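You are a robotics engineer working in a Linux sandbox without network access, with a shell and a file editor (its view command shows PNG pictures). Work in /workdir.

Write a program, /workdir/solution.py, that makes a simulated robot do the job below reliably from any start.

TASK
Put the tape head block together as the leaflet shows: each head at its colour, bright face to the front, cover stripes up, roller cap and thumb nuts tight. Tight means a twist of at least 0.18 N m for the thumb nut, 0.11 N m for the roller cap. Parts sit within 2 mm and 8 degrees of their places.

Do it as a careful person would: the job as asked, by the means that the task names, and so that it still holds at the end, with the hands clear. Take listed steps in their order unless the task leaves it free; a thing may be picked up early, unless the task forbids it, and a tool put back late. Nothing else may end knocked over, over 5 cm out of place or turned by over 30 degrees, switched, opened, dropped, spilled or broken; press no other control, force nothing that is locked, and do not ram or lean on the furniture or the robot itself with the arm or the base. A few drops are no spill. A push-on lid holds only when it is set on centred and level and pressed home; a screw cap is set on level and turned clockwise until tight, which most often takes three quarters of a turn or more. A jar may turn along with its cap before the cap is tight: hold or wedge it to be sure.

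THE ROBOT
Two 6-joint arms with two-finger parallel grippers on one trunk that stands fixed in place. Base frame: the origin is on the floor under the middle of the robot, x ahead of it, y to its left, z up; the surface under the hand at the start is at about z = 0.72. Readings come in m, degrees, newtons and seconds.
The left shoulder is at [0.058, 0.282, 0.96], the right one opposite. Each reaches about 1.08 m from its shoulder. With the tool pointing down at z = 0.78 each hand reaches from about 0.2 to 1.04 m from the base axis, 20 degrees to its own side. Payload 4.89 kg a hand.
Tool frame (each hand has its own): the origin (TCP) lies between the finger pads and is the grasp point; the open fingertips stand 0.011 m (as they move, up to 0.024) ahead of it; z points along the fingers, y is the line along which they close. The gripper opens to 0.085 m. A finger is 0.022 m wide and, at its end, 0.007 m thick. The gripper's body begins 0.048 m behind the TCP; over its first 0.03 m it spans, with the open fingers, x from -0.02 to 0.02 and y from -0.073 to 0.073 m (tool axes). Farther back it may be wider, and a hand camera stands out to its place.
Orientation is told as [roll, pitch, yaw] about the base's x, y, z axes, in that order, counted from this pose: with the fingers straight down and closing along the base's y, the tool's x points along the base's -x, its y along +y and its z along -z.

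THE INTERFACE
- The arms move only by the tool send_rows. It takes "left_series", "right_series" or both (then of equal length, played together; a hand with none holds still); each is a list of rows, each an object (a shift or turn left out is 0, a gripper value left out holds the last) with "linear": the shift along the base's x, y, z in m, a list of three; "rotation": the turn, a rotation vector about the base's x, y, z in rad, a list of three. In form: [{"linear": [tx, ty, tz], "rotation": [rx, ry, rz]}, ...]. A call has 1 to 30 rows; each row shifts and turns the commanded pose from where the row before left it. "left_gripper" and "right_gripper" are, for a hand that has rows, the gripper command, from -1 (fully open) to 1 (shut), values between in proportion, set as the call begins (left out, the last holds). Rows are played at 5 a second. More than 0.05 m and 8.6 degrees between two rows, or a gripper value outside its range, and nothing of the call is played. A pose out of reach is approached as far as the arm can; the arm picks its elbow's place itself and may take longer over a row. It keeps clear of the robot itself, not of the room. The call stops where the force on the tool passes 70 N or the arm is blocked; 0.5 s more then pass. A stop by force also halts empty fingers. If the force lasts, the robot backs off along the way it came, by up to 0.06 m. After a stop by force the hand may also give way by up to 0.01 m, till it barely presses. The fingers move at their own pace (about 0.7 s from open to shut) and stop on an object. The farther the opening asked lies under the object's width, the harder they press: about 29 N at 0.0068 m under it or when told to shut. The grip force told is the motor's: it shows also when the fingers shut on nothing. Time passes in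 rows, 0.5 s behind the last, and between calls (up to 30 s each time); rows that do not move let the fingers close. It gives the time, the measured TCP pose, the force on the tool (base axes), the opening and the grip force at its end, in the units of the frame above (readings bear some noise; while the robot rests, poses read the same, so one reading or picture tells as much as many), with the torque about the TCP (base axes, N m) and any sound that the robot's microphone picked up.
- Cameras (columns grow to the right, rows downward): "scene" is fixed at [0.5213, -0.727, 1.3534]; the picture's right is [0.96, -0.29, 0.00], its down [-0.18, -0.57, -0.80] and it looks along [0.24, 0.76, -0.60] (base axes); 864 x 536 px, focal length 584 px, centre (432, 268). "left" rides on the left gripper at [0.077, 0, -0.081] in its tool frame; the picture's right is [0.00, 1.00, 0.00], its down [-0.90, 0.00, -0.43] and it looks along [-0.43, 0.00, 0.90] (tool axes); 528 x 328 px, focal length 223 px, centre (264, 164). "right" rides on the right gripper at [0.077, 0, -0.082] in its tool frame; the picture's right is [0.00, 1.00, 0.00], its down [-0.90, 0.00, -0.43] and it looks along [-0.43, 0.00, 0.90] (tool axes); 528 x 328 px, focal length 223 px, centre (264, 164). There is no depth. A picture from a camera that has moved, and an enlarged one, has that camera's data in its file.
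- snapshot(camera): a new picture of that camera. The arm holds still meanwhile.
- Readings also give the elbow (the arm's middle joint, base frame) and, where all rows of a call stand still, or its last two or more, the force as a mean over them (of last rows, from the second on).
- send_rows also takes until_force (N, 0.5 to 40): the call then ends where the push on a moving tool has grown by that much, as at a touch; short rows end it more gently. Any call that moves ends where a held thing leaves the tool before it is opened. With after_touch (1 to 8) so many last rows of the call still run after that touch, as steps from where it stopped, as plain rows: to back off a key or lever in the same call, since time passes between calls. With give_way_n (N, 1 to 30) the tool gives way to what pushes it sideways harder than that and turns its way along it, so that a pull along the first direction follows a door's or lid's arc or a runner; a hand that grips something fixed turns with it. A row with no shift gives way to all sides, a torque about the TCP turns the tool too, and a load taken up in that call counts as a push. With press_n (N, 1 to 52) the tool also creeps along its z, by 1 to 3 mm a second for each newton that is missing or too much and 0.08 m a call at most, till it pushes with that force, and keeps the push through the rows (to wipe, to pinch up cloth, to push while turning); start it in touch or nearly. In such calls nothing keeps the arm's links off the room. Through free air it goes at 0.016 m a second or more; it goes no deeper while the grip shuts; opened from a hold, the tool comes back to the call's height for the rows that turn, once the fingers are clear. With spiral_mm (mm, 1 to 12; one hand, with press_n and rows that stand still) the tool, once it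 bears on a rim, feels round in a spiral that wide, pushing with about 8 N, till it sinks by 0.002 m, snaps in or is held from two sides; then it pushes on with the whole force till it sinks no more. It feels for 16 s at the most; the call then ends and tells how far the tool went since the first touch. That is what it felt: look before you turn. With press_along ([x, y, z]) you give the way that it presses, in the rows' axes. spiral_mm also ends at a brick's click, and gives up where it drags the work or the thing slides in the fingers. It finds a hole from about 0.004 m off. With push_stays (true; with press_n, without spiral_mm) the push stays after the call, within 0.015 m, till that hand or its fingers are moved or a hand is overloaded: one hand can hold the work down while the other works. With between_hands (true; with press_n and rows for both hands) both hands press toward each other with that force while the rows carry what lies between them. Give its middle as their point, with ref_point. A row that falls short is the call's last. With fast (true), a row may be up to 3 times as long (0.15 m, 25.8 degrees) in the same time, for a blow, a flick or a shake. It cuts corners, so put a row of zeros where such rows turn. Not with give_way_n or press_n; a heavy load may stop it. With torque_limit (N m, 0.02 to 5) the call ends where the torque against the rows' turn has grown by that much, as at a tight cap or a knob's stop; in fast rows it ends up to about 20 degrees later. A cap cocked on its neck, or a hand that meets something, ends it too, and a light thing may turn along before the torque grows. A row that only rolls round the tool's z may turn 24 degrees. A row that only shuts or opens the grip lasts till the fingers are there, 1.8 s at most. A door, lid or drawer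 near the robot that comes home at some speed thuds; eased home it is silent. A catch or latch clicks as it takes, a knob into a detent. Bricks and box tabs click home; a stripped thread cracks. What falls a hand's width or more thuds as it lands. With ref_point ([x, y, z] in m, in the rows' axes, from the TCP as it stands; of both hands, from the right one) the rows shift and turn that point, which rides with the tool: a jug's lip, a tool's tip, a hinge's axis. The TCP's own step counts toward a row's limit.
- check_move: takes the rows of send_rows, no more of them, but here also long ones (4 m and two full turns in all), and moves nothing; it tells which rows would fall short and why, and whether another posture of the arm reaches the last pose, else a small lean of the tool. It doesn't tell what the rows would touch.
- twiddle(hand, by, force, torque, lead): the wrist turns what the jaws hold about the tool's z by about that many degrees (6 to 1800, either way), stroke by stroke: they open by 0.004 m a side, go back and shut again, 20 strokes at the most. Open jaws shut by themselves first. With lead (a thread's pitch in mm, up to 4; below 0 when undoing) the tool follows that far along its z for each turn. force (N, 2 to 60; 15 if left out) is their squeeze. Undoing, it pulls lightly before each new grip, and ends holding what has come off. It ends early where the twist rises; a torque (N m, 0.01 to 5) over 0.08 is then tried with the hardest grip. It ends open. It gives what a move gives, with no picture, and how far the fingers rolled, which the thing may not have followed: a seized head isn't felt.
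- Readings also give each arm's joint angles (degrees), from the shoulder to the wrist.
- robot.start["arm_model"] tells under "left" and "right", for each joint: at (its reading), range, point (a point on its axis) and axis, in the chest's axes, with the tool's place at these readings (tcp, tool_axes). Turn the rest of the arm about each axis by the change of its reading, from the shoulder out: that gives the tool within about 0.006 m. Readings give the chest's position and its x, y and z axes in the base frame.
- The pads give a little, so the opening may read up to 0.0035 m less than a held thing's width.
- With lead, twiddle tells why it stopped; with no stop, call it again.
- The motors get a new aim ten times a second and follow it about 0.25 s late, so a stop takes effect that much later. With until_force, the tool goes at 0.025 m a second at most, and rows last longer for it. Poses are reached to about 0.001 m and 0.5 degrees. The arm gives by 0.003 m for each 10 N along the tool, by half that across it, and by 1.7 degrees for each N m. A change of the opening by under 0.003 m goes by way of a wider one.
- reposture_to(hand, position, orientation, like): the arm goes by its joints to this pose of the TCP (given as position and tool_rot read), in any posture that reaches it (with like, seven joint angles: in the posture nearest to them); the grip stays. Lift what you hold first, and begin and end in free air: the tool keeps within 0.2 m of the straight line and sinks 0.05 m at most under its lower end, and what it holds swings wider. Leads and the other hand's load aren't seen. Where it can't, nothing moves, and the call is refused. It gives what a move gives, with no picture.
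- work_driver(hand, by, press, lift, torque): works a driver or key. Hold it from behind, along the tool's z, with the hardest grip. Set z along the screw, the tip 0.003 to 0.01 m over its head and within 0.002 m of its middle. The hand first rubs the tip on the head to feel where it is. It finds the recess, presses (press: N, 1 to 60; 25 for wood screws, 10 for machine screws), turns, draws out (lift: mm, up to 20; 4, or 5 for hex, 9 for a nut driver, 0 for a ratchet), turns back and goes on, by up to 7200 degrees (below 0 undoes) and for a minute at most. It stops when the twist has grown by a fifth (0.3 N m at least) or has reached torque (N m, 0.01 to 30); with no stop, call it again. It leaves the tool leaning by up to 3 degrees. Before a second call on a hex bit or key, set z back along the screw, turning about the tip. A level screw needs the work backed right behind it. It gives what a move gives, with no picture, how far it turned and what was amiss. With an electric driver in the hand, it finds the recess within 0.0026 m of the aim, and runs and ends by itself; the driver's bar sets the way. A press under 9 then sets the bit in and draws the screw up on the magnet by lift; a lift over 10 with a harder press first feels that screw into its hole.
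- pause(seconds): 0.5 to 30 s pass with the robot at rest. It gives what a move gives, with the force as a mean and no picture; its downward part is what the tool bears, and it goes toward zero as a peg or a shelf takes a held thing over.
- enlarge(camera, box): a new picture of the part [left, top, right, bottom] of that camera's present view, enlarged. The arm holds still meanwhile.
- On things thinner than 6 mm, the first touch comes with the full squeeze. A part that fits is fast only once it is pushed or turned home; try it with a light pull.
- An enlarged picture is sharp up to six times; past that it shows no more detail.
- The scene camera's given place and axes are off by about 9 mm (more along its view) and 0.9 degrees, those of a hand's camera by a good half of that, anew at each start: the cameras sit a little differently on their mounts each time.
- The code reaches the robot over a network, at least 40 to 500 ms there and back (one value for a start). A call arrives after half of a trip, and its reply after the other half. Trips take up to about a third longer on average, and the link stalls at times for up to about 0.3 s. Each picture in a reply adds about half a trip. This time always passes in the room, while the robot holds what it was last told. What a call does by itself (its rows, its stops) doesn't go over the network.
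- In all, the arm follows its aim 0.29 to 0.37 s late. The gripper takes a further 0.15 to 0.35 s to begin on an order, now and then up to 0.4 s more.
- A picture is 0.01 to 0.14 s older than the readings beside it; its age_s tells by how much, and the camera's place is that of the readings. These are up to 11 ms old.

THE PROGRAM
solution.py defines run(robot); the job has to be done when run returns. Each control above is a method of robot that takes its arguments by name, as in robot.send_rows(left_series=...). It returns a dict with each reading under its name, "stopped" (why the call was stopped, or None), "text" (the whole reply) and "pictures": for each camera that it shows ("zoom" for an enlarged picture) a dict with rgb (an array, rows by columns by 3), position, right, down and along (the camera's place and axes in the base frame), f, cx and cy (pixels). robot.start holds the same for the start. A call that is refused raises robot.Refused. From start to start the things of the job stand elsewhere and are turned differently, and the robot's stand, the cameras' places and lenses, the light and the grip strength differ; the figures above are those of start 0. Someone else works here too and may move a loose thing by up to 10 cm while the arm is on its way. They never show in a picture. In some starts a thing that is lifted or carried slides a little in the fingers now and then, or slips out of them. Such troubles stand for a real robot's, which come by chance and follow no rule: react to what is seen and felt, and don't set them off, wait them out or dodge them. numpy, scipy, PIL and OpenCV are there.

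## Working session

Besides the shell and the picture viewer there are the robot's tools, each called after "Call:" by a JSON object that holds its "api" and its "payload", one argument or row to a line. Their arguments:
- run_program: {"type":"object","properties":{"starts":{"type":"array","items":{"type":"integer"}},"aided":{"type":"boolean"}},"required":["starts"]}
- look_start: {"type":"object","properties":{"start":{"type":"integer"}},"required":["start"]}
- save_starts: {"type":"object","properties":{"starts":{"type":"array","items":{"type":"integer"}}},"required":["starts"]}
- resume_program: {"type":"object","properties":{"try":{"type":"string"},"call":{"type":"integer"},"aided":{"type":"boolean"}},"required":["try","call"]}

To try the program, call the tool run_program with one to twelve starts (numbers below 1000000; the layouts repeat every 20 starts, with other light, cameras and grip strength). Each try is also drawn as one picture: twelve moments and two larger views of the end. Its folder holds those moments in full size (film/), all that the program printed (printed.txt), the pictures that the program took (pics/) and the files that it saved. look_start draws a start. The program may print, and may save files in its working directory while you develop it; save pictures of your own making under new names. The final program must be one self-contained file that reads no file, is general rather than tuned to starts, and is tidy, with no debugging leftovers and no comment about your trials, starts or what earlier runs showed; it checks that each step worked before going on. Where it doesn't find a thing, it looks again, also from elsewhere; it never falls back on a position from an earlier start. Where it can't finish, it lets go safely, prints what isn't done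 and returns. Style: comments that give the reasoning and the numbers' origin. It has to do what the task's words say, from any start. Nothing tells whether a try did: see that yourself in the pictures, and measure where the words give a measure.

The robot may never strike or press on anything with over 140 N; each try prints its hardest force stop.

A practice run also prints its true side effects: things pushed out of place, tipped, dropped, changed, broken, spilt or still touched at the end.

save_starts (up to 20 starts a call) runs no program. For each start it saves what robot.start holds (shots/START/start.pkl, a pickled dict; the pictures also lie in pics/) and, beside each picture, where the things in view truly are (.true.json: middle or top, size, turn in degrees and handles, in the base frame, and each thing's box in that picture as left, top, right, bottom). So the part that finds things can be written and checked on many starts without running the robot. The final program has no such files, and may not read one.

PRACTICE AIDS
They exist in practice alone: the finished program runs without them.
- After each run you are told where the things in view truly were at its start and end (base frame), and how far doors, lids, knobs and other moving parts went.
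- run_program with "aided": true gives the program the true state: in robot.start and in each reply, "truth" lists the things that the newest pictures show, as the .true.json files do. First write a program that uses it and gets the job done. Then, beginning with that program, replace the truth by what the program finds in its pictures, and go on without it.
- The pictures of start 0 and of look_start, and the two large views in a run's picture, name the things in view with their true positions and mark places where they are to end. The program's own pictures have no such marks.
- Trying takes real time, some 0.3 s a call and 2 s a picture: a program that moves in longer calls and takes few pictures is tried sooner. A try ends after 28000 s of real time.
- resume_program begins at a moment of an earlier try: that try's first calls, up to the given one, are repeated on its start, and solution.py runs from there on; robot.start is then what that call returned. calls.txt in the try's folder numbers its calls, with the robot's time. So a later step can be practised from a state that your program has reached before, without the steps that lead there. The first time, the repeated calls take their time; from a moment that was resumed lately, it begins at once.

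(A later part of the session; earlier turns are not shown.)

```bash
cd /workdir; cat src/a_models.py
```

```text
"""Puts the tape head block together in the order of its leaflet.

Both hand cameras are calibrated on the plate's printed labels and survey the table. Things
are found by their edges, because the metal parts look anything from dark to blinding white.
Each part is looked at again from close by, gripped, measured in the fingers, lowered by feel
and checked in its seat. A part that was moved or has slipped is searched for anew; one that
lies on its side, or that no single arm can bring, goes by way of a free spot on the table.

Lengths are in mm and angles in degrees; only the robot's own calls use m and rad.
"""
from dataclasses import dataclass, field, replace
from functools import cached_property
from itertools import product

import cv2
import numpy as np
from scipy.spatial.transform import Rotation

# ------------------------------------------------------------------------------------------
# Shapes. A model is an array of edge points, each with the edge's direction (n x 6), in the
# thing's own frame. All sizes were measured in calibrated close-up pictures of the parts.
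# ------------------------------------------------------------------------------------------

TABLE = 720.0               # from the task
BOARD = TABLE + 10.0        # top of the wooden parts boards
RAILS = BOARD + 12.0        # the cover waits on two rails
DECK = TABLE + 28.0         # top of the head plate
UP = np.array([0.0, 0.0, 1.0])


def turned(x=0.0, y=0.0, z=0.0):
    """The matrix of a rotation vector in degrees."""
    return cv2.Rodrigues(np.radians(np.array([x, y, z], float)))[0]


def wrap(angle, period=360.0):
    return (angle + period / 2) % period - period / 2


def bearing(vector):
    return float(np.degrees(np.arctan2(vector[1], vector[0])))


def apart(a, b):
    """Distance between places, seen from above."""
    return np.linalg.norm(a[..., :2] - b[..., :2], axis=-1)


def line(a, b, step=1.8):
    """Edge points between two corners, keeping off the corners themselves."""
    a, b = np.array(a, float), np.array(b, float)
    length = np.linalg.norm(b - a)
    share = np.linspace(0, 1, max(int(length / step), 1) + 2)[1:-1, None]
    return np.hstack([a + share * (b - a), np.tile((b - a) / length, (len(share), 1))])


def rectangle(length, width, step, x=0.0, y=0.0, z=0.0):
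    corners = [(x + i * length / 2, y + j * width / 2, z)
               for i, j in ((-1, -1), (1, -1), (1, 1), (-1, 1))]
    return np.vstack([line(corners[k - 1], corners[k], step) for k in range(4)])


def ring(radius, z=0.0, n=30, x=0.0, y=0.0, span=(0.0, 360.0), squash=1.0):
    a = np.radians(span[0] + (np.arange(n) + 0.5) / n * (span[1] - span[0]))
    along = np.c_[-np.sin(a), squash * np.cos(a), np.zeros(n)]
    return np.c_[x + radius * np.cos(a), y + squash * radius * np.sin(a), np.full(n, z),
                 along / np.linalg.norm(along, axis=1, keepdims=True)]


def lifted(model, z):
    return model + [0, 0, z, 0, 0, 0]


@dataclass(frozen=True, eq=False)
class Shape:
    """A solid of stacked prisms. Heights count from its foot, its own frame from its middle."""
    size: tuple             # along its x (where the fingers hold it), y and z
    slabs: tuple            # (anticlockwise outline, bottom, top) of each prism
    marks: tuple            # further edges: holes, corners and colour borders
    bare: float             # height of it that stays below the fingertips
    period: float = 0.0     # turn after which it looks the same; 0 if it is round
    reversible: bool = False

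    @cached_property
    def wires(self):
        rims = [lifted(outline, z) for outline, *ends in self.slabs for z in ends]
        return np.vstack(rims + list(self.marks))

    def edges(self, eye):
        """The edges and contours that show from a place in the shape's own frame."""
        eye = eye + UP * self.size[2] / 2
        edges, solids = [self.wires], []
        for outline, low, high in self.slabs:
            normals = np.cross(outline[:, 3:], UP)
            offsets = (normals * outline[:, :3]).sum(1)
            solids.append((np.vstack([normals, UP, -UP]), np.r_[offsets, high, -low]))
            facing = normals @ eye - offsets
            for i in np.flatnonzero(facing * np.roll(facing, 1) < 0):
                graze = outline[i if abs(facing[i]) < abs(facing[i - 1]) else i - 1, :3]
                edges.append(line(graze + UP * low, graze + UP * high))
        edges = np.vstack(edges)
        rays = eye - edges[:, :3]
        rays /= np.linalg.norm(rays, axis=1, keepdims=True)
        shows = np.abs((rays * edges[:, 3:]).sum(1)) < 0.85     # not seen nearly end-on
        for normals, offsets in solids:
            # A ray is blocked if it enters all of a prism's half-spaces before it leaves one.
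            # The prism is taken 0.15 smaller, so that it does not hide its own near edges.
            speed = rays @ normals.T + 1e-9
            crossing = (offsets - 0.15 - edges[:, :3] @ normals.T) / speed
            shows &= (np.where(speed < 0, crossing, 0).max(1)
                      > np.where(speed > 0, crossing, np.inf).min(1))
        return lifted(edges[shows], -self.size[2] / 2)


HEAD_FACE = ring(11.8, n=18, y=-3.2, span=(180, 360), squash=0.66)     # the front is at -y
HEAD = Shape(
    (24, 22, 26.2),
    ((np.vstack([HEAD_FACE, line((11.8, -3.2, 0), (11.8, 10.8, 0)),
                 line((11.8, 10.8, 0), (-11.8, 10.8, 0)),
                 line((-11.8, 10.8, 0), (-11.8, -3.2, 0))]), 0, 26.2),),
    (line((-11.8, -3.2, 26.2), (11.8, -3.2, 26.2), 1.2), lifted(HEAD_FACE, 6.5),
     *(line((x, y, z), (x, y, 26.2)) for x in (-11.8, 11.8) for y, z in ((-3.2, 6.5), (10.8, 0)))),
    bare=9, period=360)
SPOOL = Shape((21, 21, 22), ((ring(11.6), 0, 3), (ring(10.5), 3, 19), (ring(11.6), 19, 22)),
              (ring(4.3, 0), ring(4.3, 22)), bare=3, reversible=True)
WHEEL = Shape((32, 32, 18), ((ring(15.9), 0.4, 17.6),),
              tuple(ring(r, z, 20) for r in (8, 5.35) for z in (0, 18)), bare=3, reversible=True)
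KNOB = Shape((26, 26, 14), ((ring(12.5), 0, 12),), (ring(10.3, 14), ring(3.7, 0)), bare=4.5)
TUBE = Shape((16, 16, 32), ((ring(8, n=24), 0, 32),), (ring(4.4, 0, 20), ring(4.4, 32, 20)),
             bare=8, reversible=True)
STRIP = Shape((42, 208, 4), ((rectangle(41.6, 207.6, 5), 0, 4),),
              tuple(ring(3.8, z, 16, y=y) for y in (-88, 88) for z in (0, 4)), bare=-4, period=180)
COLLARED = Shape((26, 26, 14), ((ring(7), 0, 4), (ring(12.1), 4, 14)),
                 (ring(3.8, 0), ring(3.8, 14)), bare=3)


@dataclass(frozen=True, eq=False)
class Kind:
    name: str
    shape: Shape
    tint: str = ""          # its paint; the unpainted and the black parts have none
    twist: float = 0.0      # N m that the task asks of a threaded part


ERASE = Kind("erase head", HEAD)
RECORD = Kind("record head", HEAD, "red")
PLAY = Kind("playback head", HEAD, "blue")
GUIDE = Kind("guide roller", SPOOL)
PINCH = Kind("pinch roller", WHEEL)
CAP = Kind("roller cap", KNOB, "red", twist=0.11)
PILLAR = Kind("spacer pillar", TUBE)
COVER = Kind("head cover", STRIP)
NUT = Kind("thumb nut", COLLARED, twist=0.18)

# The plate's frame has its origin in the middle of the deck and the labels towards +y.
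LABELS = np.vstack([rectangle(38, 13, 2, x, 52) for x in (-46, 0, 46)])
PLATE = np.vstack([LABELS[::2], rectangle(299, 129, 6)])


@dataclass(frozen=True, eq=False)
class Thing:
    """A part, or the plate, as it was last seen."""
    centre: np.ndarray
    turn: np.ndarray
    kind: Kind = None
    quality: float = 0.0    # share of its model's edges that the pictures showed

    def placed(self, model):
        """A model's points and directions in the base frame."""
        return model[:, :3] @ self.turn.T + self.centre, model[:, 3:] @ self.turn.T

    def nudged(self, change):
        return replace(self, centre=self.centre + change[:3], turn=turned(*change[3:6]) @ self.turn)

    def edges(self, view):
        return self.kind.shape.edges((view.place - self.centre) @ self.turn)

    @cached_property
    def points(self):
        shape = self.kind.shape
        return self.placed(lifted(shape.wires, -shape.size[2] / 2))[0]

    @property
    def foot(self):
        return self.points[:, 2].min()

    @property
    def top(self):
        return self.points[:, 2].max()

    @property
    def yaw(self):
        return bearing(self.turn[:, 0])

    @property
    def tilt(self):
        """How far its own z is from upright."""
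        return float(np.degrees(np.arccos(np.clip(self.turn[2, 2], -1, 1))))
```

```bash
cd /workdir; cat src/b_vision.py
```

```text
# ------------------------------------------------------------------------------------------
# Pictures
# ------------------------------------------------------------------------------------------

@dataclass
class Lens:
    """What is learnt about one hand camera."""
    offset: np.ndarray      # its given place less the place that the tool's reading implies
    # True mount against the given one: shift (3), turn (3), and focal length in per cent.
    error: np.ndarray = field(default_factory=lambda: np.zeros(7))
    white: np.ndarray = field(default_factory=lambda: np.ones(3))


class View:
    """One picture with the geometry of the camera that took it."""

    def __init__(self, picture, lens):
        self.lens = lens
        self.rgb = cv2.GaussianBlur(np.asarray(picture["rgb"], np.float32), (0, 0), 0.8)
        self.size = np.array(self.rgb.shape[1::-1])
        self.f = picture["f"]
        # Array indices count pixel centres, the camera's data count pixel corners.
        self.middle = np.array([picture["cx"], picture["cy"]]) - 0.5
        axes = np.column_stack([picture[k] for k in ("right", "down", "along")])
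        self.given_axes = Rotation.from_matrix(axes).as_matrix()
        self.given_place = 1000 * np.asarray(picture["position"]) - lens.offset

    @cached_property
    def slopes(self):
        return slopes_of(self.rgb)

    def camera(self):
        error = self.lens.error
        return (self.given_place + self.given_axes @ error[:3],
                self.given_axes @ turned(*error[3:6]), self.f * (1 + error[6] / 100))

    @property
    def place(self):
        return self.camera()[0]

    def project(self, points):
        place, axes, f = self.camera()
        seen = (points - place) @ axes
        return self.middle + f * seen[..., :2] / np.maximum(seen[..., 2:], 1.0)

    def on_level(self, pixel, z):
        """Where the ray through a pixel meets the height z."""
        place, axes, f = self.camera()
        ray = axes @ np.r_[(pixel - self.middle) / f, 1]
        return place + ray * (z - place[2]) / ray[2]

    def shows(self, pixels, margin=3):
        return np.all((pixels >= margin) & (pixels < self.size - 1 - margin), axis=-1)

    def pixel_size(self, point):
        place, axes, f = self.camera()
        return max(float((point - place) @ axes[:, 2]), 1.0) / f

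    def colours(self, points):
        """The colours at these points, with the camera's colour cast taken out."""
        return sample(self.rgb, self.project(points)[None])[0] / self.lens.white

    def grain(self, around, half, cell):
        """Which way the edges run in a square of 2 * half + 1 cells, as seen from above.

        Directions are told as doubled angles, so it does not matter which side of an edge is
        the brighter; their length goes from 0 (no edge) to 1 (a clear one).
        """
        x, y = np.meshgrid(*[cell * np.arange(-half, half + 1)] * 2)
        pixels = self.project(around + np.dstack([x, y, 0 * x]))
        blur = min(0.4 * cell / self.pixel_size(around), 5.0)
        gx, gy = slopes_of(sample(cv2.GaussianBlur(self.rgb, (0, 0), blur), pixels))
        xx, yy, xy = (gx * gx).sum(2), (gy * gy).sum(2), (gx * gy).sum(2)
        # Slopes under about 5 grey levels a cell are noise, wood figure or soft shadow.
        weight = self.shows(pixels) / (xx + yy + 5.0 ** 2)
        return np.dstack([(xx - yy) * weight, 2 * xy * weight])


def slopes_of(image):
    return [cv2.Sobel(image, -1, i, 1 - i, scale=1 / 8) for i in (1, 0)]


def sample(image, pixels):
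    pixels = pixels.astype(np.float32)
    return cv2.remap(image, pixels[..., 0], pixels[..., 1], cv2.INTER_CUBIC,
                     borderMode=cv2.BORDER_REPLICATE)


def search(views, guesses, edges_of, span, cell, rise=0.0):
    """Slides guesses, which differ only in their turn, to where their edges fit best.

    They may move by span to all sides and, with two views, by rise up or down. Returns them
    with the best first.
    """
    around = guesses[0].centre
    heights = np.arange(-rise, rise + 1, 2 * cell)
    steps = int(span / cell)
    half = int(1.25 * np.linalg.norm(edges_of(guesses[0], views[0])[:, :3], axis=1).max() / cell) + 2
    prepared = []
    for view in views:
        eye = view.place - around
        # A thing that stands higher shows farther from the camera's foot.
        shifts = np.rint(np.outer(heights / (heights - eye[2]), eye[:2]) / cell).astype(int)
        margin = np.abs(shifts).max()
        prepared.append((view, eye, shifts + margin,
                         view.grain(around, steps + margin + half, cell)))
    found = []
    for guess in guesses:
        total = 0
        for view, eye, shifts, grain in prepared:
            points, along = guess.placed(edges_of(guess, view))
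            points, along = (p[:, :2] - p[:, 2:] * eye[:2] / eye[2] for p in (points - around, along))
            column, row = np.clip(np.rint(points / cell).astype(int) + half, 0, 2 * half).T
            doubled = 2 * np.arctan2(along[:, 0], -along[:, 1])
            pattern = np.zeros((2 * half + 1, 2 * half + 1, 2), np.float32)
            np.add.at(pattern, (row, column), np.c_[np.cos(doubled), np.sin(doubled)] / len(row))
            score = cv2.matchTemplate(grain, pattern, cv2.TM_CCORR)
            total = total + np.array([score[j:j + 2 * steps + 1, i:i + 2 * steps + 1]
                                      for i, j in shifts]) / len(views)
        level, row, column = np.unravel_index(total.argmax(), total.shape)
        aside = cell * np.array([column - steps, row - steps]) * (1 - heights[level] / eye[2])
        found.append(replace(guess, centre=around + np.r_[aside, heights[level]],
                             quality=float(total.max())))
    return sorted(found, key=lambda thing: -thing.quality)


def find_edges(view, points, along, reach):
    """For each model point, the strongest like-running edge within reach (pixels).

    Returns the edges' pixels, their normals, and which of them were found.
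    """
    pixels = view.project(points)
    tangent = view.project(points + 0.1 * along) - pixels
    tangent /= np.linalg.norm(tangent, axis=1, keepdims=True) + 1e-9
    normal = tangent[:, ::-1] * [1, -1]
    steps = np.arange(-int(2 * reach) - 1, int(2 * reach) + 2) / 2
    across = pixels[:, None] + steps[:, None] * normal[:, None]
    gx, gy = (sample(slope, across) for slope in view.slopes)
    strength, askew = (np.linalg.norm(gx * d[:, :1, None] + gy * d[:, 1:, None], axis=2)
                       for d in (normal, tangent))
    before, here, after = strength[:, :-2], strength[:, 1:-1], strength[:, 2:]
    # A peak of the slope, above the noise (3 grey levels a pixel), within 35 degrees.
    peak = (here >= before) & (here > after) & (here > 3) & (askew[:, 1:-1] < 0.7 * here)
    merit = peak * np.sqrt(here) * np.exp(-0.5 * (steps[1:-1] / reach) ** 2)
    at = np.arange(len(points)), merit.argmax(1)
    bend = np.minimum(before[at] - 2 * here[at] + after[at], -1e-6)
    shift = steps[1:-1][at[1]] + 0.25 * (before[at] - after[at]) / bend
    return pixels + shift[:, None] * normal, normal, peak[at] & view.shows(pixels)


def align(views, draw, slack, reaches):
    """Finds the values, starting from zeros, for which draw(values, view) lies on the edges.

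    slack is how large each value may be expected to be (0: fixed), reaches are the ever smaller
    search distances in mm. Returns the values and the share of the drawn points that have an
    edge within the last of them.
    """
    values, free = np.zeros(len(slack)), np.flatnonzero(slack)
    # Edges are good to about 0.3 pixels, which sets the weight of the first guess.
    pull = np.diag((0.3 / np.asarray(slack, float)[free]) ** 2)

    def observe(reach):
        for view in views:
            points, along = draw(values, view)
            reach_px = np.clip(reach / view.pixel_size(points.mean(0)), 0.9, 60)
            yield (view, reach_px) + find_edges(view, points, along, reach_px)

    def misses(trial):
        return np.concatenate([((view.project(draw(trial, view)[0]) - edge) * normal).sum(1)[found]
                               for view, _, edge, normal, found in seen])

    for reach in reaches[:-1]:
        seen = list(observe(reach))
        scale = np.concatenate([np.full(s[4].sum(), max(s[1] / 3, 0.4)) for s in seen])
        miss = misses(values)
        slope = np.column_stack([(misses(values + 0.01 * np.eye(len(values))[i]) - miss) / 0.01
                                 for i in free])
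        step = np.zeros(len(free))
        for _ in range(4):      # Cauchy weights: stray edges count for little
            weighted = slope.T / (1 + ((miss + slope @ step) / scale) ** 2)
            step = -np.linalg.solve(weighted @ slope + pull, weighted @ miss + pull @ values[free])
        values[free] += step
    return values, float(np.mean(np.concatenate([s[4] for s in observe(reaches[-1])])))


def refine(views, part, rise=0.0, tip=0.0):
    """Fits a part from a rough pose; rise and tip are the doubts about its height and tilt."""
    for reaches in ((2.0, 1.5, 1.0, 1.0), (1.0, 0.7, 0.5, 0.4)):
        models = {view: part.edges(view) for view in views}
        change, quality = align(views, lambda v, view: part.nudged(v).placed(models[view]),
                                (5, 5, rise, tip, tip, 3), reaches)
        part = replace(part.nudged(change), quality=quality)
    return part


def tint_of(view, part):
    """The paint on a part. Colour ratios outlast dim light and a good deal of glare."""
    inner = np.vstack([part.centre + share * (part.points - part.centre) for share in (0.5, 0.8)])
    red, green, blue = np.log(np.maximum(view.colours(inner), 0) + 5).T
    shares = {"blue": np.mean(blue - red > 0.3), "": 0.12,
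              "red": np.mean((red - green > 0.4) & (red - green > 2 * (green - blue)))}
    return max(shares, key=shares.get)


def resting_turns(shape, fallen):
    """The ways in which a part may rest: upright, or after a fall on any of its sides."""
    rests = [(0, 0)]
    if fallen and not shape.reversible:
        rests += [(180, 0)]
    if shape is HEAD and fallen:
        rests += [(90, 0), (-90, 0), (0, 90), (0, -90)]
    elif not shape.period and (fallen or shape is TUBE):    # the slim pillars topple easily
        rests += [(90, 0)]
    turns = []
    for rest in rests:
        period = shape.period or (1 if rest[0] != 90 else 180 if shape.reversible else 360)
        # In steps that move the part's ends by about 2.5 mm.
        turns += [turned(z=yaw) @ turned(*rest) for yaw in np.arange(0, period, 290 / max(shape.size))]
    return turns


def detect(views, kind, around, span, rise=0.0, fallen=False, tries=5):
    """The best fit of a part of this kind near a place."""
    guesses = [Thing(around, turn, kind) for turn in resting_turns(kind.shape, fallen)]
    rough = search(views, guesses, Thing.edges, span, 1.5 if kind is COVER else 0.8, rise)[:tries]
    return max((refine(views, part, rise) for part in rough), key=lambda part: part.quality)


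def fit_plate(view, plate, reach):
    """The plate's pose from a guess; the flat, sharply printed labels have the last word."""
    for model, reaches in ((PLATE, (reach, 3, 2, 2)), (LABELS, (1.5, 1.0, 0.6, 0.4))):
        change, quality = align([view], lambda v, _: plate.nudged(v).placed(model),
                                (30, 30, 0, 0, 0, 20), reaches)
        plate = replace(plate.nudged(change), quality=quality)
    return plate


def find_plate(view):
    """The plate's pose without any guess."""
    middle = view.on_level(view.size / 2, DECK)
    guesses = [Thing(middle, turned(z=yaw)) for yaw in range(0, 360, 2)]
    return max((fit_plate(view, plate.nudged([0, 0, 0, 0, 0, flip]), 6) for flip in (0, 180)
                for plate in search([view], guesses, lambda *_: PLATE, 200, 2.5)[:4]),
               key=lambda plate: plate.quality)


def calibrate(views, plate):
    """Fits a camera's mount together with the plate's pose, from views on all sides."""
    lens = views[0].lens
    # The task gives about 5 mm and 0.5 degrees for a hand camera's mount.
    slack = (30, 30, 0, 0, 0, 10, 5, 5, 8, 0.5, 0.5, 0.5, 0.1)
    for model, reaches in ((PLATE, (14, 12, 10, 8, 6, 4, 3, 2, 2)), (LABELS, (1.5, 1, 0.6, 0.6, 0.5))):
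        error = lens.error

        def draw(values, _):
            lens.error = error + values[6:]
            return plate.nudged(values).placed(model)

        change, quality = align(views, draw, slack, reaches)
        plate = replace(plate.nudged(change), quality=quality)
    # The plate is plain aluminium: its bare front half shows the camera's colour cast.
    bare = plate.placed(rectangle(120, 20, 4, -30, -20))[0]
    colours = np.array([np.median(view.colours(bare), 0) * lens.white for view in views])
    lens.white = np.median(colours / colours.mean(1, keepdims=True), 0)
    return plate
```

```bash
cd /workdir; cat src/c_hand.py; cat dev/spy.py; cat dev/exp2.py
```

```text
# ------------------------------------------------------------------------------------------
# Hands. A tool pose is (x, y, z, yaw, lean, roll). The lean is a turn about the line along
# which the fingers close, so an upright part can be gripped at any lean.
# ------------------------------------------------------------------------------------------

CAMERA = np.array([76.8, 0.0, -81.5])       # in the tool frame, as the task gives it
CAMERA_AXES = np.array([[0, 1, 0], [-0.903, 0, -0.43], [-0.43, 0, 0.903]]).T
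PICTURE = np.array([528, 328])
TRANSIT = DECK + 102    # the longest part hangs 40 under the TCP and clears the studs by 14
LOOKOUT = TABLE + 310   # the fingertips pass over the leaflet, which stands 266 high


class Setback(Exception):
    """A step did not go as it should; the text says what was seen or felt."""


def tool_pose(place, yaw, lean=0.0):
    return np.r_[place[:3], yaw, lean, 0.0]


def axes_of(pose):
    return Rotation.from_euler("ZYX", pose[3:], degrees=True).as_matrix() * [-1, 1, -1]


def at_height(pose, z):
    return np.r_[pose[:2], z, pose[3:]]


def fingertips(opening):
    """How far the tips stand ahead of the TCP: 24 shut and 11 open, on an arc between."""
    return 24 - 13 * (opening / 85) ** 2.5


class Hand:
    """One arm with its gripper and camera."""

    def __init__(self, robot, side):
        self.robot, self.side = robot, side
        self.sign = 1 if side == "left" else -1
        self.shoulder = np.array([60.0, 420.0 * self.sign, 960.0])  # on the first joint's axis
        self.read(robot.start)
        self.aim = self.pose.copy()     # rows count from the commanded pose, which is not told
        picture = robot.start["pictures"][side]
        self.focal = picture["f"]
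        offset = 1000 * np.asarray(picture["position"]) - self.pose[:3] - self.axes @ CAMERA
        self.lens = Lens(offset * [1, 1, 0])

    def read(self, reply):
        self.reply = reply
        self.pose = self.unwound(np.r_[1000 * np.array(reply[self.side + "_position"]),
                                       reply[self.side + "_tool_rot"][::-1]])
        self.axes = axes_of(self.pose)
        self.opening = 1000 * reply[self.side + "_opening"]

    def call(self, control, **arguments):
        self.read(getattr(self.robot, control)(**arguments))

    def arm(self, pose):
        """The arm's heading, its stretch and the turn of its last joint at a tool pose.

        The link lengths are those of the robot's arm model: the wrist's axes cross 242 behind
        the TCP, 134.5 beside the plane of the arm and 100 from the forearm's end.
        """
        x, _, z = axes_of(pose).T
        wrist = pose[:3] - 242 * z - self.shoulder
        heading = np.arctan2(wrist[1], wrist[0]) + self.sign * np.arcsin(
            134.5 / max(np.hypot(*wrist[:2]), 134.5))
        link = np.cross(z, [-np.sin(heading), np.cos(heading), 0])
        link /= np.linalg.norm(link)
        end = wrist - 100 * link
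        stretch = np.hypot(end[:2] @ [np.cos(heading), np.sin(heading)], end[2])
        turn = np.arctan2(z @ np.cross(link, x), -link @ x)
        return np.degrees(heading), stretch, np.degrees(turn)

    def unwound(self, pose):
        """The same pose with its yaw counted the way that the last joint has to turn."""
        heading, _, turn = self.arm(pose)
        return np.r_[pose[:3], heading + turn + wrap(pose[3] - heading - turn), pose[4:]]

    def reaches(self, pose, margin=8):
        """The arm is straight at 817 mm, and the last joint ends at 175 degrees."""
        _, stretch, turn = self.arm(pose)
        return stretch < 817 - margin and abs(turn) < 175 - margin

    def drawn_in(self, pose, by):
        inward = (self.shoulder - pose[:3])[:2]
        return np.r_[pose[:2] + by * inward / np.linalg.norm(inward), pose[2:]]

    def rows(self, goals):
        rows = []
        for goal in goals:
            change = self.unwound(goal) - self.aim
            # A row may be 50 mm and 8.6 degrees long.
            count = int(max(np.linalg.norm(change[:3]) / 45, np.linalg.norm(change[3:]) / 8)) + 1
            for _ in range(count):
                before, self.aim = self.aim, self.aim + change / count
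                turn = Rotation.from_matrix(axes_of(self.aim) @ axes_of(before).T)
                rows.append({"linear": (change[:3] / count / 1000).tolist(),
                             "rotation": turn.as_rotvec().tolist()})
        return rows

    def send(self, goals, rest=0, opening=None, **options):
        """Plays rows through the goals; returns why the robot stopped early, if it did."""
        rows = self.rows(goals) + [{"linear": [0, 0, 0]}] * rest
        if opening is not None:
            options[self.side + "_gripper"] = float(1 - opening / 42.5)
        for first in range(0, len(rows), 30):
            self.call("send_rows", **{self.side + "_series": rows[first:first + 30]}, **options)
            stopped = self.reply["stopped"] or ("out of reach" in self.reply["text"]
                                                and "out of reach")
            if stopped or "press_n" in options:
                self.aim = self.pose.copy()
                return stopped
        return None

    def move(self, *goals, opening=None):
        stopped = self.send(goals, 2, opening)
        if stopped:
            raise Setback(f"the {self.side} arm: {stopped}")

    def travel(self, goal, opening=None):
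        """Goes up, across above everything on the table, and down to the goal."""
        start, end = (at_height(p, max(p[2], TRANSIT)) for p in (self.aim, self.unwound(goal)))
        # A leaning tool that turns needs more reach on the way than at either end.
        direct = all(self.reaches(p, 2) for p in np.linspace(start, end, 12))
        detour = [] if direct else [self.drawn_in(p, 220) for p in (start, end)]
        self.move(start, *detour, end, goal, opening=opening)

    def settle(self, goal, tolerance=0.5):
        """Works off the millimetre or two of play in the joints."""
        for _ in range(3):
            miss = self.unwound(goal) - self.pose
            if np.linalg.norm(miss[:2]) < tolerance and np.abs(miss[3:]).max() < 0.7:
                return
            self.move(self.aim + miss)

    def look(self, point, zoom):
        """An enlarged picture around a point."""
        seen = ((point[:3] - self.pose[:3]) @ self.axes - CAMERA) @ CAMERA_AXES
        half = PICTURE / 2 / zoom
        middle = np.clip(PICTURE / 2 + self.focal * seen[:2] / seen[2], half, PICTURE - half)
        box = np.rint(np.r_[middle - half, middle + half]).tolist()
        return View(self.robot.enlarge(camera=self.side, box=box)["pictures"]["zoom"], self.lens)

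    def look_from(self, point, zoom, height, ahead=0.0, aside=0.0, yaw=0.0, lean=0.0):
        """Looks at a point from above it, or slantwise from as near as the arm gets."""
        pose = at_height(tool_pose(point[:3] + turn_z(yaw) @ [ahead, aside, 0], yaw, lean), height)
        while self.arm(pose)[1] > 795:
            pose = self.drawn_in(pose, 10)
            pose[4] -= 1.5 * np.cos(np.radians(yaw))
        self.travel(pose)
        return self.look(point, zoom)


# ---- development only -------------------------------------------------------------------
import time as _time, pickle as _pickle, builtins as _bi, traceback as _tb
np.set_printoptions(suppress=True, precision=2, linewidth=200)
def LOG(*a):
    with open('trace.txt', 'a') as f: _bi.print(*a, file=f)
class Spy:
    def __init__(s, r):
        s._r = r; s.start = r.start; s.Refused = r.Refused; s.n = 0; s.pics = []; s.truth = r.start.get('truth'); s.cpu = _time.process_time()
    def __getattr__(s, name):
        f = getattr(s._r, name)
        def g(**k):
            cpu = _time.process_time() - s.cpu
            s.n += 1
            h = k.get('hand') or k.get('camera') or ('left' if 'left_series' in k else 'right')
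            kk = {a: (round(b, 3) if isinstance(b, float) else b) for a, b in k.items() if not a.endswith('series') and a not in ('hand', 'camera')}
            try: r = f(**k)
            except Exception as e:
                LOG('#%d' % s.n, name, h, kk, 'REFUSED', e); raise
            if r.get('truth') is not None: s.truth = r['truth']
            c = ' cpu %.1f' % cpu if cpu > 0.5 else ''
            if name in ('snapshot', 'enlarge'):
                p = dict(list(r['pictures'].values())[0]); p['hand'] = h; p['call'] = s.n; p['truth'] = r.get('truth')
                p['png'] = cv2.imencode('.png', np.ascontiguousarray(np.asarray(p.pop('rgb'))[:, :, ::-1]))[1].tobytes()
                s.pics.append(p); LOG('#%d' % s.n, 'PIC', len(s.pics) - 1, h, kk.get('box', ''), c)
            elif name == 'check_move':
                LOG('#%d' % s.n, name, h, r['text'])
            else:
                x = [l for l in r['text'].split('\n') if l and not l.startswith(('left_', 'right_', 'time_s', 'chest', 'taken', 'left joints', 'right joints')) and 'of its own' not in l]
                rows = k.get(h + '_series')
                d = '' if rows is None else '%dr %s' % (len(rows), np.round(1000 * np.sum([q.get('linear', [0, 0, 0]) for q in rows], 0), 1))
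                LOG('#%d' % s.n, '' if name == 'send_rows' else name, h[0].upper(), d, kk or '', '->', np.round(1000 * np.array(r[h + '_position']), 1), r[h + '_tool_rot'][::-1], 'F', r.get(h + '_mean force', r[h + '_ft_force']), 'M', r[h + '_moment'], 'w %.1f/%.0f' % (1000 * r[h + '_opening'], r[h + '_grip_force']), 't', r['time_s'], c, ('STOP ' + str(r['stopped'])) if r['stopped'] else '', x or '',
                    {a: b for a, b in r.items() if not a.startswith(('left_', 'right_', 'time_s', 'chest', 'text', 'stopped', 'pictures', 'truth'))} or '')
            s.cpu = _time.process_time()
            return r
        return g
    def save(s, extra=None): _pickle.dump((s.pics, extra), open('pics.pkl', 'wb'))

def run(robot):
    robot = Spy(robot); H = {}
    try: exp(robot, H)
    except Exception: LOG(_tb.format_exc()); raise
    finally: robot.save({k: (h.lens.offset, h.lens.error, h.lens.white) for k, h in H.items()})

def exp(robot, H):
    for s in ('left', 'right'): H[s] = Hand(robot, s)
    L, R = H['left'], H['right']
    rng = np.random.default_rng(int(abs(L.pose[0] * 10)))
    T = {}
    def add():
        for t in robot.truth: T[(t['name'], tuple(t['centre']))] = t
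    def tag(*a): robot.pics[-1]['tag'] = a
    add()
    for h in (R, L):
        h.look_from(np.array([760, 330 * h.sign, 730]), 1, LOOKOUT); add()
        h.move(tool_pose([520, 430 * h.sign, 1000], 0))
    things = list(T.values())
    def cal(h):
        views = [h.look_from(np.array([730, 0, DECK]), 1.6, LOOKOUT, -30)]
        plate, q = find_plate(views[0]); C = plate[:3] + turn_z(plate[3]) @ [0, 40, 0]
        for a in ((905, 35, 0, 0, 10), (850, -30, 0, 0, -17), (850, 0, 80, 85, 0), (850, 0, 110 * h.sign, 0, 0), (850, 0, -80, -85, 0)):
            views.append(h.look_from(C, 1.6, *a))
        plate, q = calibrate(views, plate); LOG('CAL', plate, q, h.lens.error)
        return plate
    def park(h): h.travel(tool_pose([520, 430 * h.sign, 1000], 0))
    def nearest(kind, P):
        c = [x for x in robot.truth if x['name'] == kind.name]
        return min(c, key=lambda x: np.linalg.norm(1000 * np.array(x['centre']) - P[:3]), default=None)
    def inhand(h, kind, what):
        h.look(h.pose[:3] - UP * 15, 1 if kind is COVER else 3); x = nearest(kind, h.pose); tag(what, kind.name, x, h.pose.copy())
        if x: LOG('INHAND', what, kind.name, (1000 * np.array(x['centre']) - h.pose[:3]) @ h.axes, 'yaw %.1f' % wrap(x['yaw'] - h.pose[3]), 'tilt', x['tilt'])
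    def do(h, kind, t, i):
        LOG('=====', kind.name, t)
        P = np.r_[1000 * np.array(t['centre'][:2]), 1000 * t['foot_top_z'][0]]
        g = kind.bare + fingertips(kind.width)
        for k in range(2):
            yaw = wrap(t['yaw'] + 90, 180) if kind.period == 360 else wrap(t['yaw'], 180) if kind is COVER else 0
            if not h.reaches(tool_pose(np.r_[P[:2], 850], yaw)): return
            h.travel(tool_pose(np.r_[P[:2], P[2] + kind.height + 45], yaw), kind.width + 12)
            h.look(P, 1); x = nearest(kind, P)
            if x is None or apart(1000 * np.array(x['centre']), P) < 4: break
            LOG('MOVED', x); t = x; P = np.r_[1000 * np.array(t['centre'][:2]), 1000 * t['foot_top_z'][0]]
        h.settle(tool_pose(np.r_[P[:2], h.pose[2]], yaw), 0.8)
        h.send([at_height(h.aim, P[2] + g)], until_force=6)
        h.send([], 1, opening=0)
        inhand(h, kind, 'gripped')
        others = [1000 * np.array(u['centre']) for u in things if u['name'] == kind.name and u is not things[i]]
        while True:
            Q = plate[:3] + turn_z(plate[3]) @ [rng.uniform(-130, 130), rng.uniform(-45, 45), 0] if rng.random() < 0.55 else np.array([rng.uniform(560, 700), h.sign * rng.uniform(100, 300), 0])
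            goal = tool_pose(np.r_[Q[:2], 850], rng.uniform(-120, 120))
            if h.reaches(goal, 20): break
        try:
            h.travel(goal); inhand(h, kind, 'carried')
            h.move(at_height(goal, 842)); inhand(h, kind, 'held')
            goal[4] = rng.choice([0, 50, 65]) if kind is not COVER else 0
            if h.reaches(goal) and Q[0] < 820: h.move(goal)
        except Setback as e:
            LOG('SLIP', e); Q = h.pose[:3]
        h.send([], 1, opening=85)
        h.look_from(np.r_[Q[:2], 740], 1, LOOKOUT)
        c = [x for x in robot.truth if x['name'] == kind.name and all(apart(1000 * np.array(x['centre']), o) > 5 for o in others)]
        LOG('LANDED', goal[4], c, Q)
        if not c: return
        P = 1000 * np.array(c[0]['centre']); things[i] = c[0]
        if P[2] < 715: return
        z = 2 if kind is COVER else 5.5
        h.look(P + rng.uniform(-50, 50, 3) * [1, 1, 0], 2.5 if kind is not COVER else 1.5); tag('tile', kind.name, nearest(kind, P), plate)
        for s in (-100, 100):
            h.look_from(P, z, LOOKOUT, 30, s); tag('side', kind.name, nearest(kind, P), plate)
        if P[0] < 880:
            h.look_from(P, z * 0.55, 860 if kind is not COVER else 900); tag('near', kind.name, nearest(kind, P), plate)
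        things[i] = nearest(kind, P) or things[i]
        LOG('RESTS', things[i])
    cal(R); park(R)
    plate = cal(L)
    for h, kinds in ((L, (ERASE, RECORD, PLAY, GUIDE, PINCH)), (R, (CAP, PILLAR, NUT, COVER))):
        for k in kinds:
            for i, t in enumerate(list(things)):
                if t['name'] == k.name:
                    try: do(h, k, t, i)
                    except Setback as e: LOG('SETBACK', e)
        park(h)
```

```bash
cd /workdir; cat dev/ld7.py dev/t_fall.py dev/ld.py dev/mont.py dev/show.py dev/tr.py; cat dev/exp1.py; ls dev/old; grep -n "def fluted" -A18 dev/old/*
```

```text
import sys,time,json,pickle,glob; sys.path.insert(0,'/workdir/dev')
from vis import *
from mont import mont
np.set_printoptions(suppress=True,precision=2,linewidth=170)
def dec(p): return cv2.imdecode(np.frombuffer(p['png'],np.uint8),1)
def mkview(p,lenses):
    q=dict(p); q['rgb']=dec(p)[:,:,::-1]; v=View(q,Lens(*[np.array(a) for a in lenses[p['hand']]])); v.p=p; return v
def cases(pattern='runs/007_*'):
    for d in sorted(glob.glob(pattern)):
        P,C=pickle.load(open(d+'/pics.pkl','rb'))
        for i,p in enumerate(P):
            if p.get('tag',[0])[0]=='tile':
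                g=[q for q in P[i:i+4] if q.get('tag',[0])[0] in ('tile','side','near')]
                if len(g)>=3 and g[2]['tag'][2] and not (d.endswith('13') and p['hand']=='right'): yield d.split('start')[1],i,g,C
def draw(v,pts,z=2,im=None,col=(0,255,0),r=1):
    if im is None: im=cv2.resize(dec(v.p),None,fx=z,fy=z,interpolation=cv2.INTER_CUBIC)
    for u in v.project(pts): cv2.circle(im,tuple(np.rint((u+.5)*z-.5).astype(int).tolist()),r,col,-1)
    return im
def crop(im,u,h):
    u=np.rint(u).astype(int); im=cv2.copyMakeBorder(im,h,h,h,h,0); u=np.clip(u,0,np.array(im.shape[1::-1])-2*h); return im[u[1]:u[1]+2*h,u[0]:u[0]+2*h].copy()
import sys; sys.path.insert(0,'/workdir/dev')
from ld7 import *
K={k.name:k for k in (ERASE,RECORD,PLAY,GUIDE,PINCH,CAP,PILLAR,COVER,NUT)}
ims={}; rows={}
for s,i,g,C in cases():
    t=g[2]['tag'][2]
    if (t['name']=='head cover')!=(len(sys.argv)>1 and sys.argv[1]=='cover'): continue
    if len(sys.argv)>1 and sys.argv[1] not in t['name']: continue
    k=K[t['name']]; V=[mkview(p,C) for p in g[1:3]]; c=1000*np.array(t['centre'])
    t0=time.time(); p=detect(V,k,np.r_[c[:2]+[4,-4],750],16,28,True); dt=time.time()-t0
    tt=min(t['tilt'],180-t['tilt']) if k.shape.reversible else t['tilt']
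    pt=min(p.tilt,180-p.tilt) if k.shape.reversible else p.tilt
    bad=np.linalg.norm(p.centre-c)>2.5 or abs(pt-tt)>7
    tn=[tint_of(v,p) for v in V]
    rows.setdefault(k.name,[]).append((bad or tn!=[k.tint]*2,f"{s}/{i} t{t['tilt']:.0f}>{p.tilt:.0f} d{np.round(p.centre-c,1)} q{p.quality:.2f} {tn} {dt:.1f}s",p.quality,t['tilt']))
    v=V[0]; z=1.5 if k is not COVER else 0.6
    im=crop(draw(v,p.placed(p.edges(v))[0],z,r=0),(v.project(c)+.5)*z,105); cv2.putText(im,f"{s}/{i} q{p.quality:.2f}",(2,12),0,0.45,(0,0,255) if bad else (0,255,0),1)
    ims.setdefault(k.name,[]).append((bad,im))
for n,r in rows.items():
    print(n,' '.join(f"{q:.2f}({t:.0f})" for b,_,q,t in r if not b))
    for b,x,_,_ in r:
        if b: print('    BAD',x)
A=sum(ims.values(),[])
A=[im for b,im in A if b or len(sys.argv)>1]
if A: mont(A,'/tmp/a.png',7,1.0)
import sys,time,json,pickle; sys.path.insert(0,'dev')
from vis import *
from mont import mont
np.set_printoptions(suppress=True,precision=2,linewidth=170)
C=pickle.load(open('dev/lens005.pkl','rb')); S=(5,7,16,17,11,18,21,32)
def load(s,f=lambda p:True):
    L=pickle.load(open(f'runs/005_start{s}/log.pkl','rb')); T=json.load(open(f'runs/005_start{s}/truth.json')); A=[]
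    for p in L:
        if f(p): v=View(p,Lens(*C[s][p['hand']])); v.p=p; A.append(v)
    return A,T
def draw(v,pts,z=2,im=None,col=(0,255,0)):
    if im is None: im=cv2.resize(v.rgb[:,:,::-1],None,fx=z,fy=z,interpolation=cv2.INTER_CUBIC).clip(0,255).astype(np.uint8)
    for u in v.project(pts): cv2.circle(im,tuple(np.rint((u+.5)*z-.5).astype(int).tolist()),1,col,-1)
    return im
import sys,cv2,numpy as np
def mont(files,out,cols,scale=1.0):
    ims=[cv2.imread(f) if isinstance(f,str) else f for f in files]
    ims=[cv2.resize(i,None,fx=scale,fy=scale,interpolation=cv2.INTER_AREA if scale<1 else cv2.INTER_CUBIC) for i in ims]
    h=max(i.shape[0] for i in ims);w=max(i.shape[1] for i in ims)
    rows=(len(ims)+cols-1)//cols
    M=np.zeros((rows*h,cols*w,3),np.uint8)
    for k,i in enumerate(ims):
        M[k//cols*h:k//cols*h+i.shape[0],k%cols*w:k%cols*w+i.shape[1]]=i
    cv2.imwrite(out,M)
if __name__=='__main__':
    mont(sys.argv[4:],sys.argv[1],int(sys.argv[2]),float(sys.argv[3]))
import sys,pickle,cv2,numpy as np
sys.path.insert(0,'/workdir/dev')
from mont import mont
L=pickle.load(open(sys.argv[1]+'/pics.pkl','rb'))[0]
def im(i):
    a=cv2.imdecode(np.frombuffer(L[i]['png'],np.uint8),1); cv2.putText(a,str(i),(4,16),0,0.55,(0,255,0),2); return a
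idx=[]
for a in sys.argv[4:]:
    idx+= list(range(int(a.split(':')[0]),min(len(L),int(a.split(':')[1])))) if ':' in a else [int(a)]
mont([im(i) for i in idx],'/tmp/a.png',int(sys.argv[2]),float(sys.argv[3]))
import sys,re
for l in open(sys.argv[1]):
    l=re.sub(r'\{"(left|right) joints allow[^}]*\}','',l.rstrip())
    l=re.sub(r'\["stopped in row.*?"\]','',l)
    l=l.replace("the force on the tool changed by as much as was asked; the commanded pose now lies on the row's line, as far along as the tool got",'touch')
    l=re.sub(r"'size': \[[^]]*\], ",'',l).replace("'name': ",'').replace("'centre': ",'').replace("'foot_top_z': ",'')
    print(l)

def run(robot):
    robot = Spy(robot); H = {}
    try: exp(robot, H)
    except Exception: LOG(_tb.format_exc()); raise
    finally: robot.save({k: (h.lens.offset, h.lens.error, h.lens.white) for k, h in H.items()})

def exp(robot, H):
    for s in ('left', 'right'): H[s] = Hand(robot, s)
    L, R = H['left'], H['right']
    T = {}
    def add():
        for t in robot.truth: T[(t['name'], tuple(t['centre']))] = t
    add()
    for h in (R, L):
        h.move(tool_pose([760, 330 * h.sign, 1030], 0)); h.picture(); add()
        h.move(tool_pose([520, 430 * h.sign, 1000], 0))
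    things = list(T.values())
    def cal(h):
        h.send([tool_pose([700, 0, 1030], 0)], 2)
        views = [h.picture([99, 0, 429, 205])]
        plate, q = find_plate(views[0]); C = plate[:3] + turn_z(plate[3]) @ [0, 30, 0]
        for d, yaw, tilt, side in ((260, 0, 15, 0), (210, 0, 42, 0), (190, 80 * h.sign, 25.5, 60), (190, 0, 25.5, -100), (190, -90 * h.sign, 25.5, -60)):
            p = tool_pose(C, yaw, 25.5 - tilt); A = axes_of(p)
            p[:3] = C - d * A @ CAMERA_AXES[:, 2] - A @ (CAMERA + [0, side, 0])
            h.send([p], 2); views.append(h.look(C, 1.6))
        plate, q = calibrate(views, plate); LOG('CAL', plate, q, h.lens.error)
        return plate
    def do(h, kind, t, xy, z0, entry, yawp, off=(0, 0), spiral=False):
        LOG('=====', kind.name, t)
        p = Part(kind, np.r_[1000 * np.array(t['centre'][:2]), 1000 * t['foot_top_z'][0], t['yaw']])
        g = kind.bare + fingertips(kind.width)
        yaw = wrap(t['yaw'] + 90, 180) if kind.period == 360 else wrap(t['yaw'], 180) if kind is COVER else 0
        rel = yaw - t['yaw']
        h.send([np.r_[h.aim[:2], max(h.aim[2], 850), h.aim[3:]], tool_pose(np.r_[p.pose[:2], 840], yaw)], 2, kind.width + 14)
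        v = h.look(p.centre, 1.15 if kind is COVER else 3)
        c = detect(v, kind, [p.pose[2]], around=p.pose, span=110)
        LOG('seen', [(x.pose, x.quality) for x in c[:2]], 'true', [(x['centre'], x.get('yaw')) for x in robot.truth if x['name'] == kind.name])
        c = [x for x in c if x.quality > 0.55]
        p = min(c, key=lambda x: apart(x.pose, p.pose))
        if kind.period: yaw += wrap(p.pose[3] + rel - yaw, 180)
        top = tool_pose(p.pose[:3] + UP * (kind.height + 28), yaw)
        h.move(top); h.settle(top, 0.5)
        h.send([raised(h.aim, p.pose[2] + g - h.pose[2])], until_force=6)
        h.send([], 1, opening=0)
        h.send([], 2)
        grip = h.pose.copy()
        inhand = (p.pose[:3] - h.pose[:3]) @ h.axes
        v = h.look(p.centre, 1 if kind is COVER else 3)
        q = refine([v], p); LOG('gripped', q.pose, q.quality, (q.pose[:3] - h.pose[:3]) @ h.axes)
        h.move(raised(h.aim, 850 - h.pose[2]))
        seat = plate[:3] + turn_z(plate[3]) @ [xy[0] + off[0], xy[1] + off[1], z0]
        yaw2 = wrap(plate[3] + rel, kind.period) if kind.period else wrap(plate[3] + yawp, 180)
        h.move(tool_pose(np.r_[seat[:2], 850], yaw2))
        over = tool_pose(np.r_[seat[:2], DECK + entry + 5 + g], yaw2)
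        h.send([over], 2)
        p2 = Part(kind, np.r_[h.pose[:3] + h.axes @ inhand, p.pose[3] + h.pose[3] - grip[3]])
        v = h.look(p2.centre, 1 if kind is COVER else 3)
        q = refine([v], p2); inhand = (q.pose[:3] - h.pose[:3]) @ h.axes
        LOG('held', q.pose, q.quality, inhand, 'rise', refine([v], p2, 3).pose - q.pose)
        v = h.picture(); LOG('plate', fit_plate(v, plate, 2))
        over[:2] -= (h.axes @ inhand)[:2]
        if kind is COVER: over[3] += wrap(plate[3] - q.pose[3], 180)
        h.settle(over)
        zs = seat[2] + inhand[2]
        LOG('goal', over, 'seat z', zs)
        h.send([raised(h.aim, zs - 2 - h.pose[2])], until_force=4)
        LOG('above seat', h.pose[2] - zs)
        h.look(seat + UP * 10, 1 if kind is COVER else 3)
        if kind.twist:
            h.send([], 5, press_n=6); LOG('above seat', h.pose[2] - zs)
            for i in range(3):
                h.call('twiddle', hand=h.side, by=1080, force=15, torque=kind.twist * 1.4, lead=1.0); h.aim = h.pose.copy()
                LOG('above seat', h.pose[2] - zs, h.reply[h.side + '_joint angles'])
                h.look(seat + UP * 10, 3); LOG([x for x in robot.truth if x['name'] == kind.name])
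        else:
            if h.pose[2] - zs > 1.5:
                h.send([], 10, press_n=10, spiral_mm=3); LOG('above seat', h.pose[2] - zs)
            else:
                h.send([], 5, press_n=10); LOG('above seat', h.pose[2] - zs)
        h.send([], 1, opening=kind.width + 6)
        h.move(raised(h.aim, 860 - h.pose[2])); h.aim = h.pose.copy()
        h.look(seat, 2); LOG([x for x in robot.truth if x['name'] in (kind.name, 'head plate')], 'seat', seat)
    N = lambda k: [t for t in things if t['name'] == k.name]
    plate = cal(L)
    do(L, ERASE, N(ERASE)[0], (-46, 18), 0, 6, 0)
    do(L, RECORD, N(RECORD)[0], (0, 18), 0, 6, 0, (0.7, 0.7))
    do(L, PLAY, N(PLAY)[0], (46, 18), 0, 6, 0, (1.5, -1.5))
    do(L, GUIDE, N(GUIDE)[0], (-128, -22), 3, 28, 0)
    do(L, GUIDE, N(GUIDE)[1], (128, -22), 3, 28, 0, (1.5, 1.5))
    do(L, PINCH, N(PINCH)[0], (58, -42.7), 3, 30, 90)
    L.move(raised(L.aim, 60), tool_pose([520, 430, 1000], 0))
    plate = cal(R)
    do(R, CAP, N(CAP)[0], (58, -42.7), 21, 30, 90)
    do(R, PILLAR, N(PILLAR)[0], (-88, 18), 0, 48, 0)
    do(R, PILLAR, N(PILLAR)[1], (88, 18), 0, 48, 0, (1.5, 1.5))
    do(R, COVER, N(COVER)[0], (0, 18), 32, 48, 0)
    do(R, NUT, N(NUT)[0], (-88, 18), 36, 48, 0)
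    do(R, NUT, N(NUT)[1], (88, 18), 36, 48, 0, (1, 1))
    R.move(raised(R.aim, 60), tool_pose([520, -430, 1000], 0))
a_models.py
b_vision.py
c_hand.py
dev/old/b_vision.py:253:def fluted(view, part):
dev/old/b_vision.py-254-    """A nut's rim waves by 0.25 mm, 18 times round; a guide roller's, of like size, is plain."""
dev/old/b_vision.py-255-    rim = placed(ring(11.8, part.height, 180), part.pose)
dev/old/b_vision.py-256-    edges, _, found, _ = find_edges(view, *rim, 0.8 / view.pixel_size(part.centre))
dev/old/b_vision.py-257-    radii = np.hypot(*(view.on_level(edges, rim[0][0, 2]) - part.pose[:3])[:, :2].T)
dev/old/b_vision.py-258-    return abs(np.fft.rfft(found * (radii - np.median(radii)))[18]) / 90 > 0.1
dev/old/b_vision.py-259-
dev/old/b_vision.py-260-
dev/old/b_vision.py-261-def detect(view, kind, feet, lying=False, around=None, span=0.0):
dev/old/b_vision.py-262-    """All likely parts of one kind in a picture, the best first."""
dev/old/b_vision.py-263-    if lying:
dev/old/b_vision.py-264-        model = rectangle(0, 0, 0.6 * kind.width, kind.height, 1.08 * kind.width, 1.5)
dev/old/b_vision.py-265-        yaws = np.arange(0, 180, 10)
dev/old/b_vision.py-266-    else:
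dev/old/b_vision.py-267-        model = kind.top
dev/old/b_vision.py-268-        yaws = np.arange(0, kind.period or 1, 2 if kind is COVER else 10)
dev/old/b_vision.py-269-    cell = 1.5 if kind is COVER else 0.8 if around is None or lying else 0.5
dev/old/b_vision.py-270-    parts = [refine([view], Part(kind, pose, lying)) for foot in feet
dev/old/b_vision.py-271-             for pose in search(view.hues if lying else view, model, foot, yaws, cell, around, span)]
```

View /workdir/start0/pics/000_scene.png

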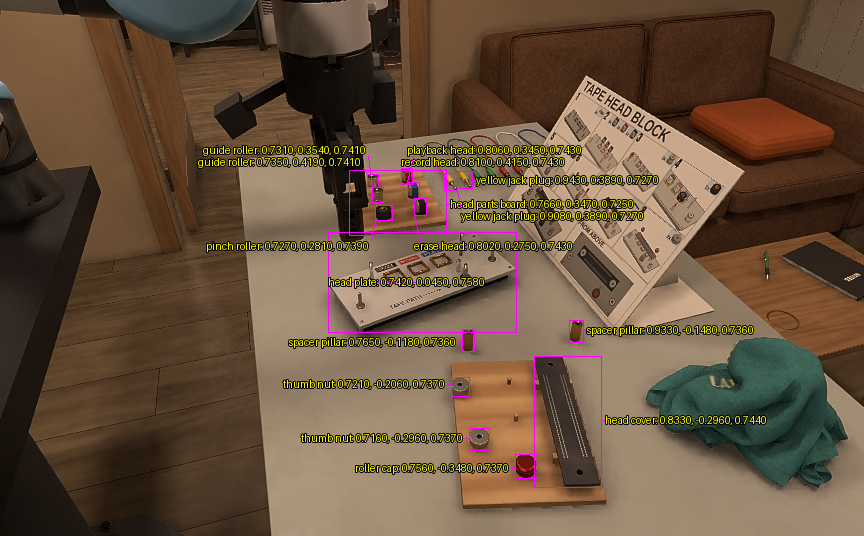

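```bash
cd /workdir; sed -i 's/turn_z(yaw)/turned(z=yaw)/' src/c_hand.py; cat src/a_models.py src/b_vision.py src/c_hand.py > dev/vis.py; time python3 dev/t_fall.py guide
```

```text
guide roller 0.87(180) 0.86(0) 0.91(0) 0.86(0) 0.91(0) 0.85(0) 0.81(90) 0.87(180)
    BAD 10/55 t90>90 d[19.1  8.4 21. ] q0.45 ['', ''] 0.2s
    BAD 12/47 t0>0 d[-0.4 -0.4  0.1] q0.92 ['red', 'red'] 0.2s
    BAD 13/46 t90>90 d[ 4.6 -0.6  0.9] q0.40 ['blue', ''] 0.2s
    BAD 13/55 t90>90 d[1.2 4.4 9.2] q0.43 ['', ''] 0.2s
    BAD 14/46 t90>90 d[ 0.8 -0.4 -7.3] q0.72 ['', ''] 0.2s
    BAD 2/54 t90>90 d[-4.9 -0.7 17. ] q0.41 ['', ''] 0.2s
    BAD 3/55 t90>90 d[ 2.1 -5.4 15.8] q0.27 ['', ''] 0.2s
    BAD 4/46 t90>90 d[-3.7  4.8  7.1] q0.33 ['', ''] 0.2s
    BAD 8/49 t90>90 d[-4.1 -3.3 11.8] q0.36 ['', ''] 0.2s
real	0m4.368s
user	0m3.938s
sys	0m0.257s
```

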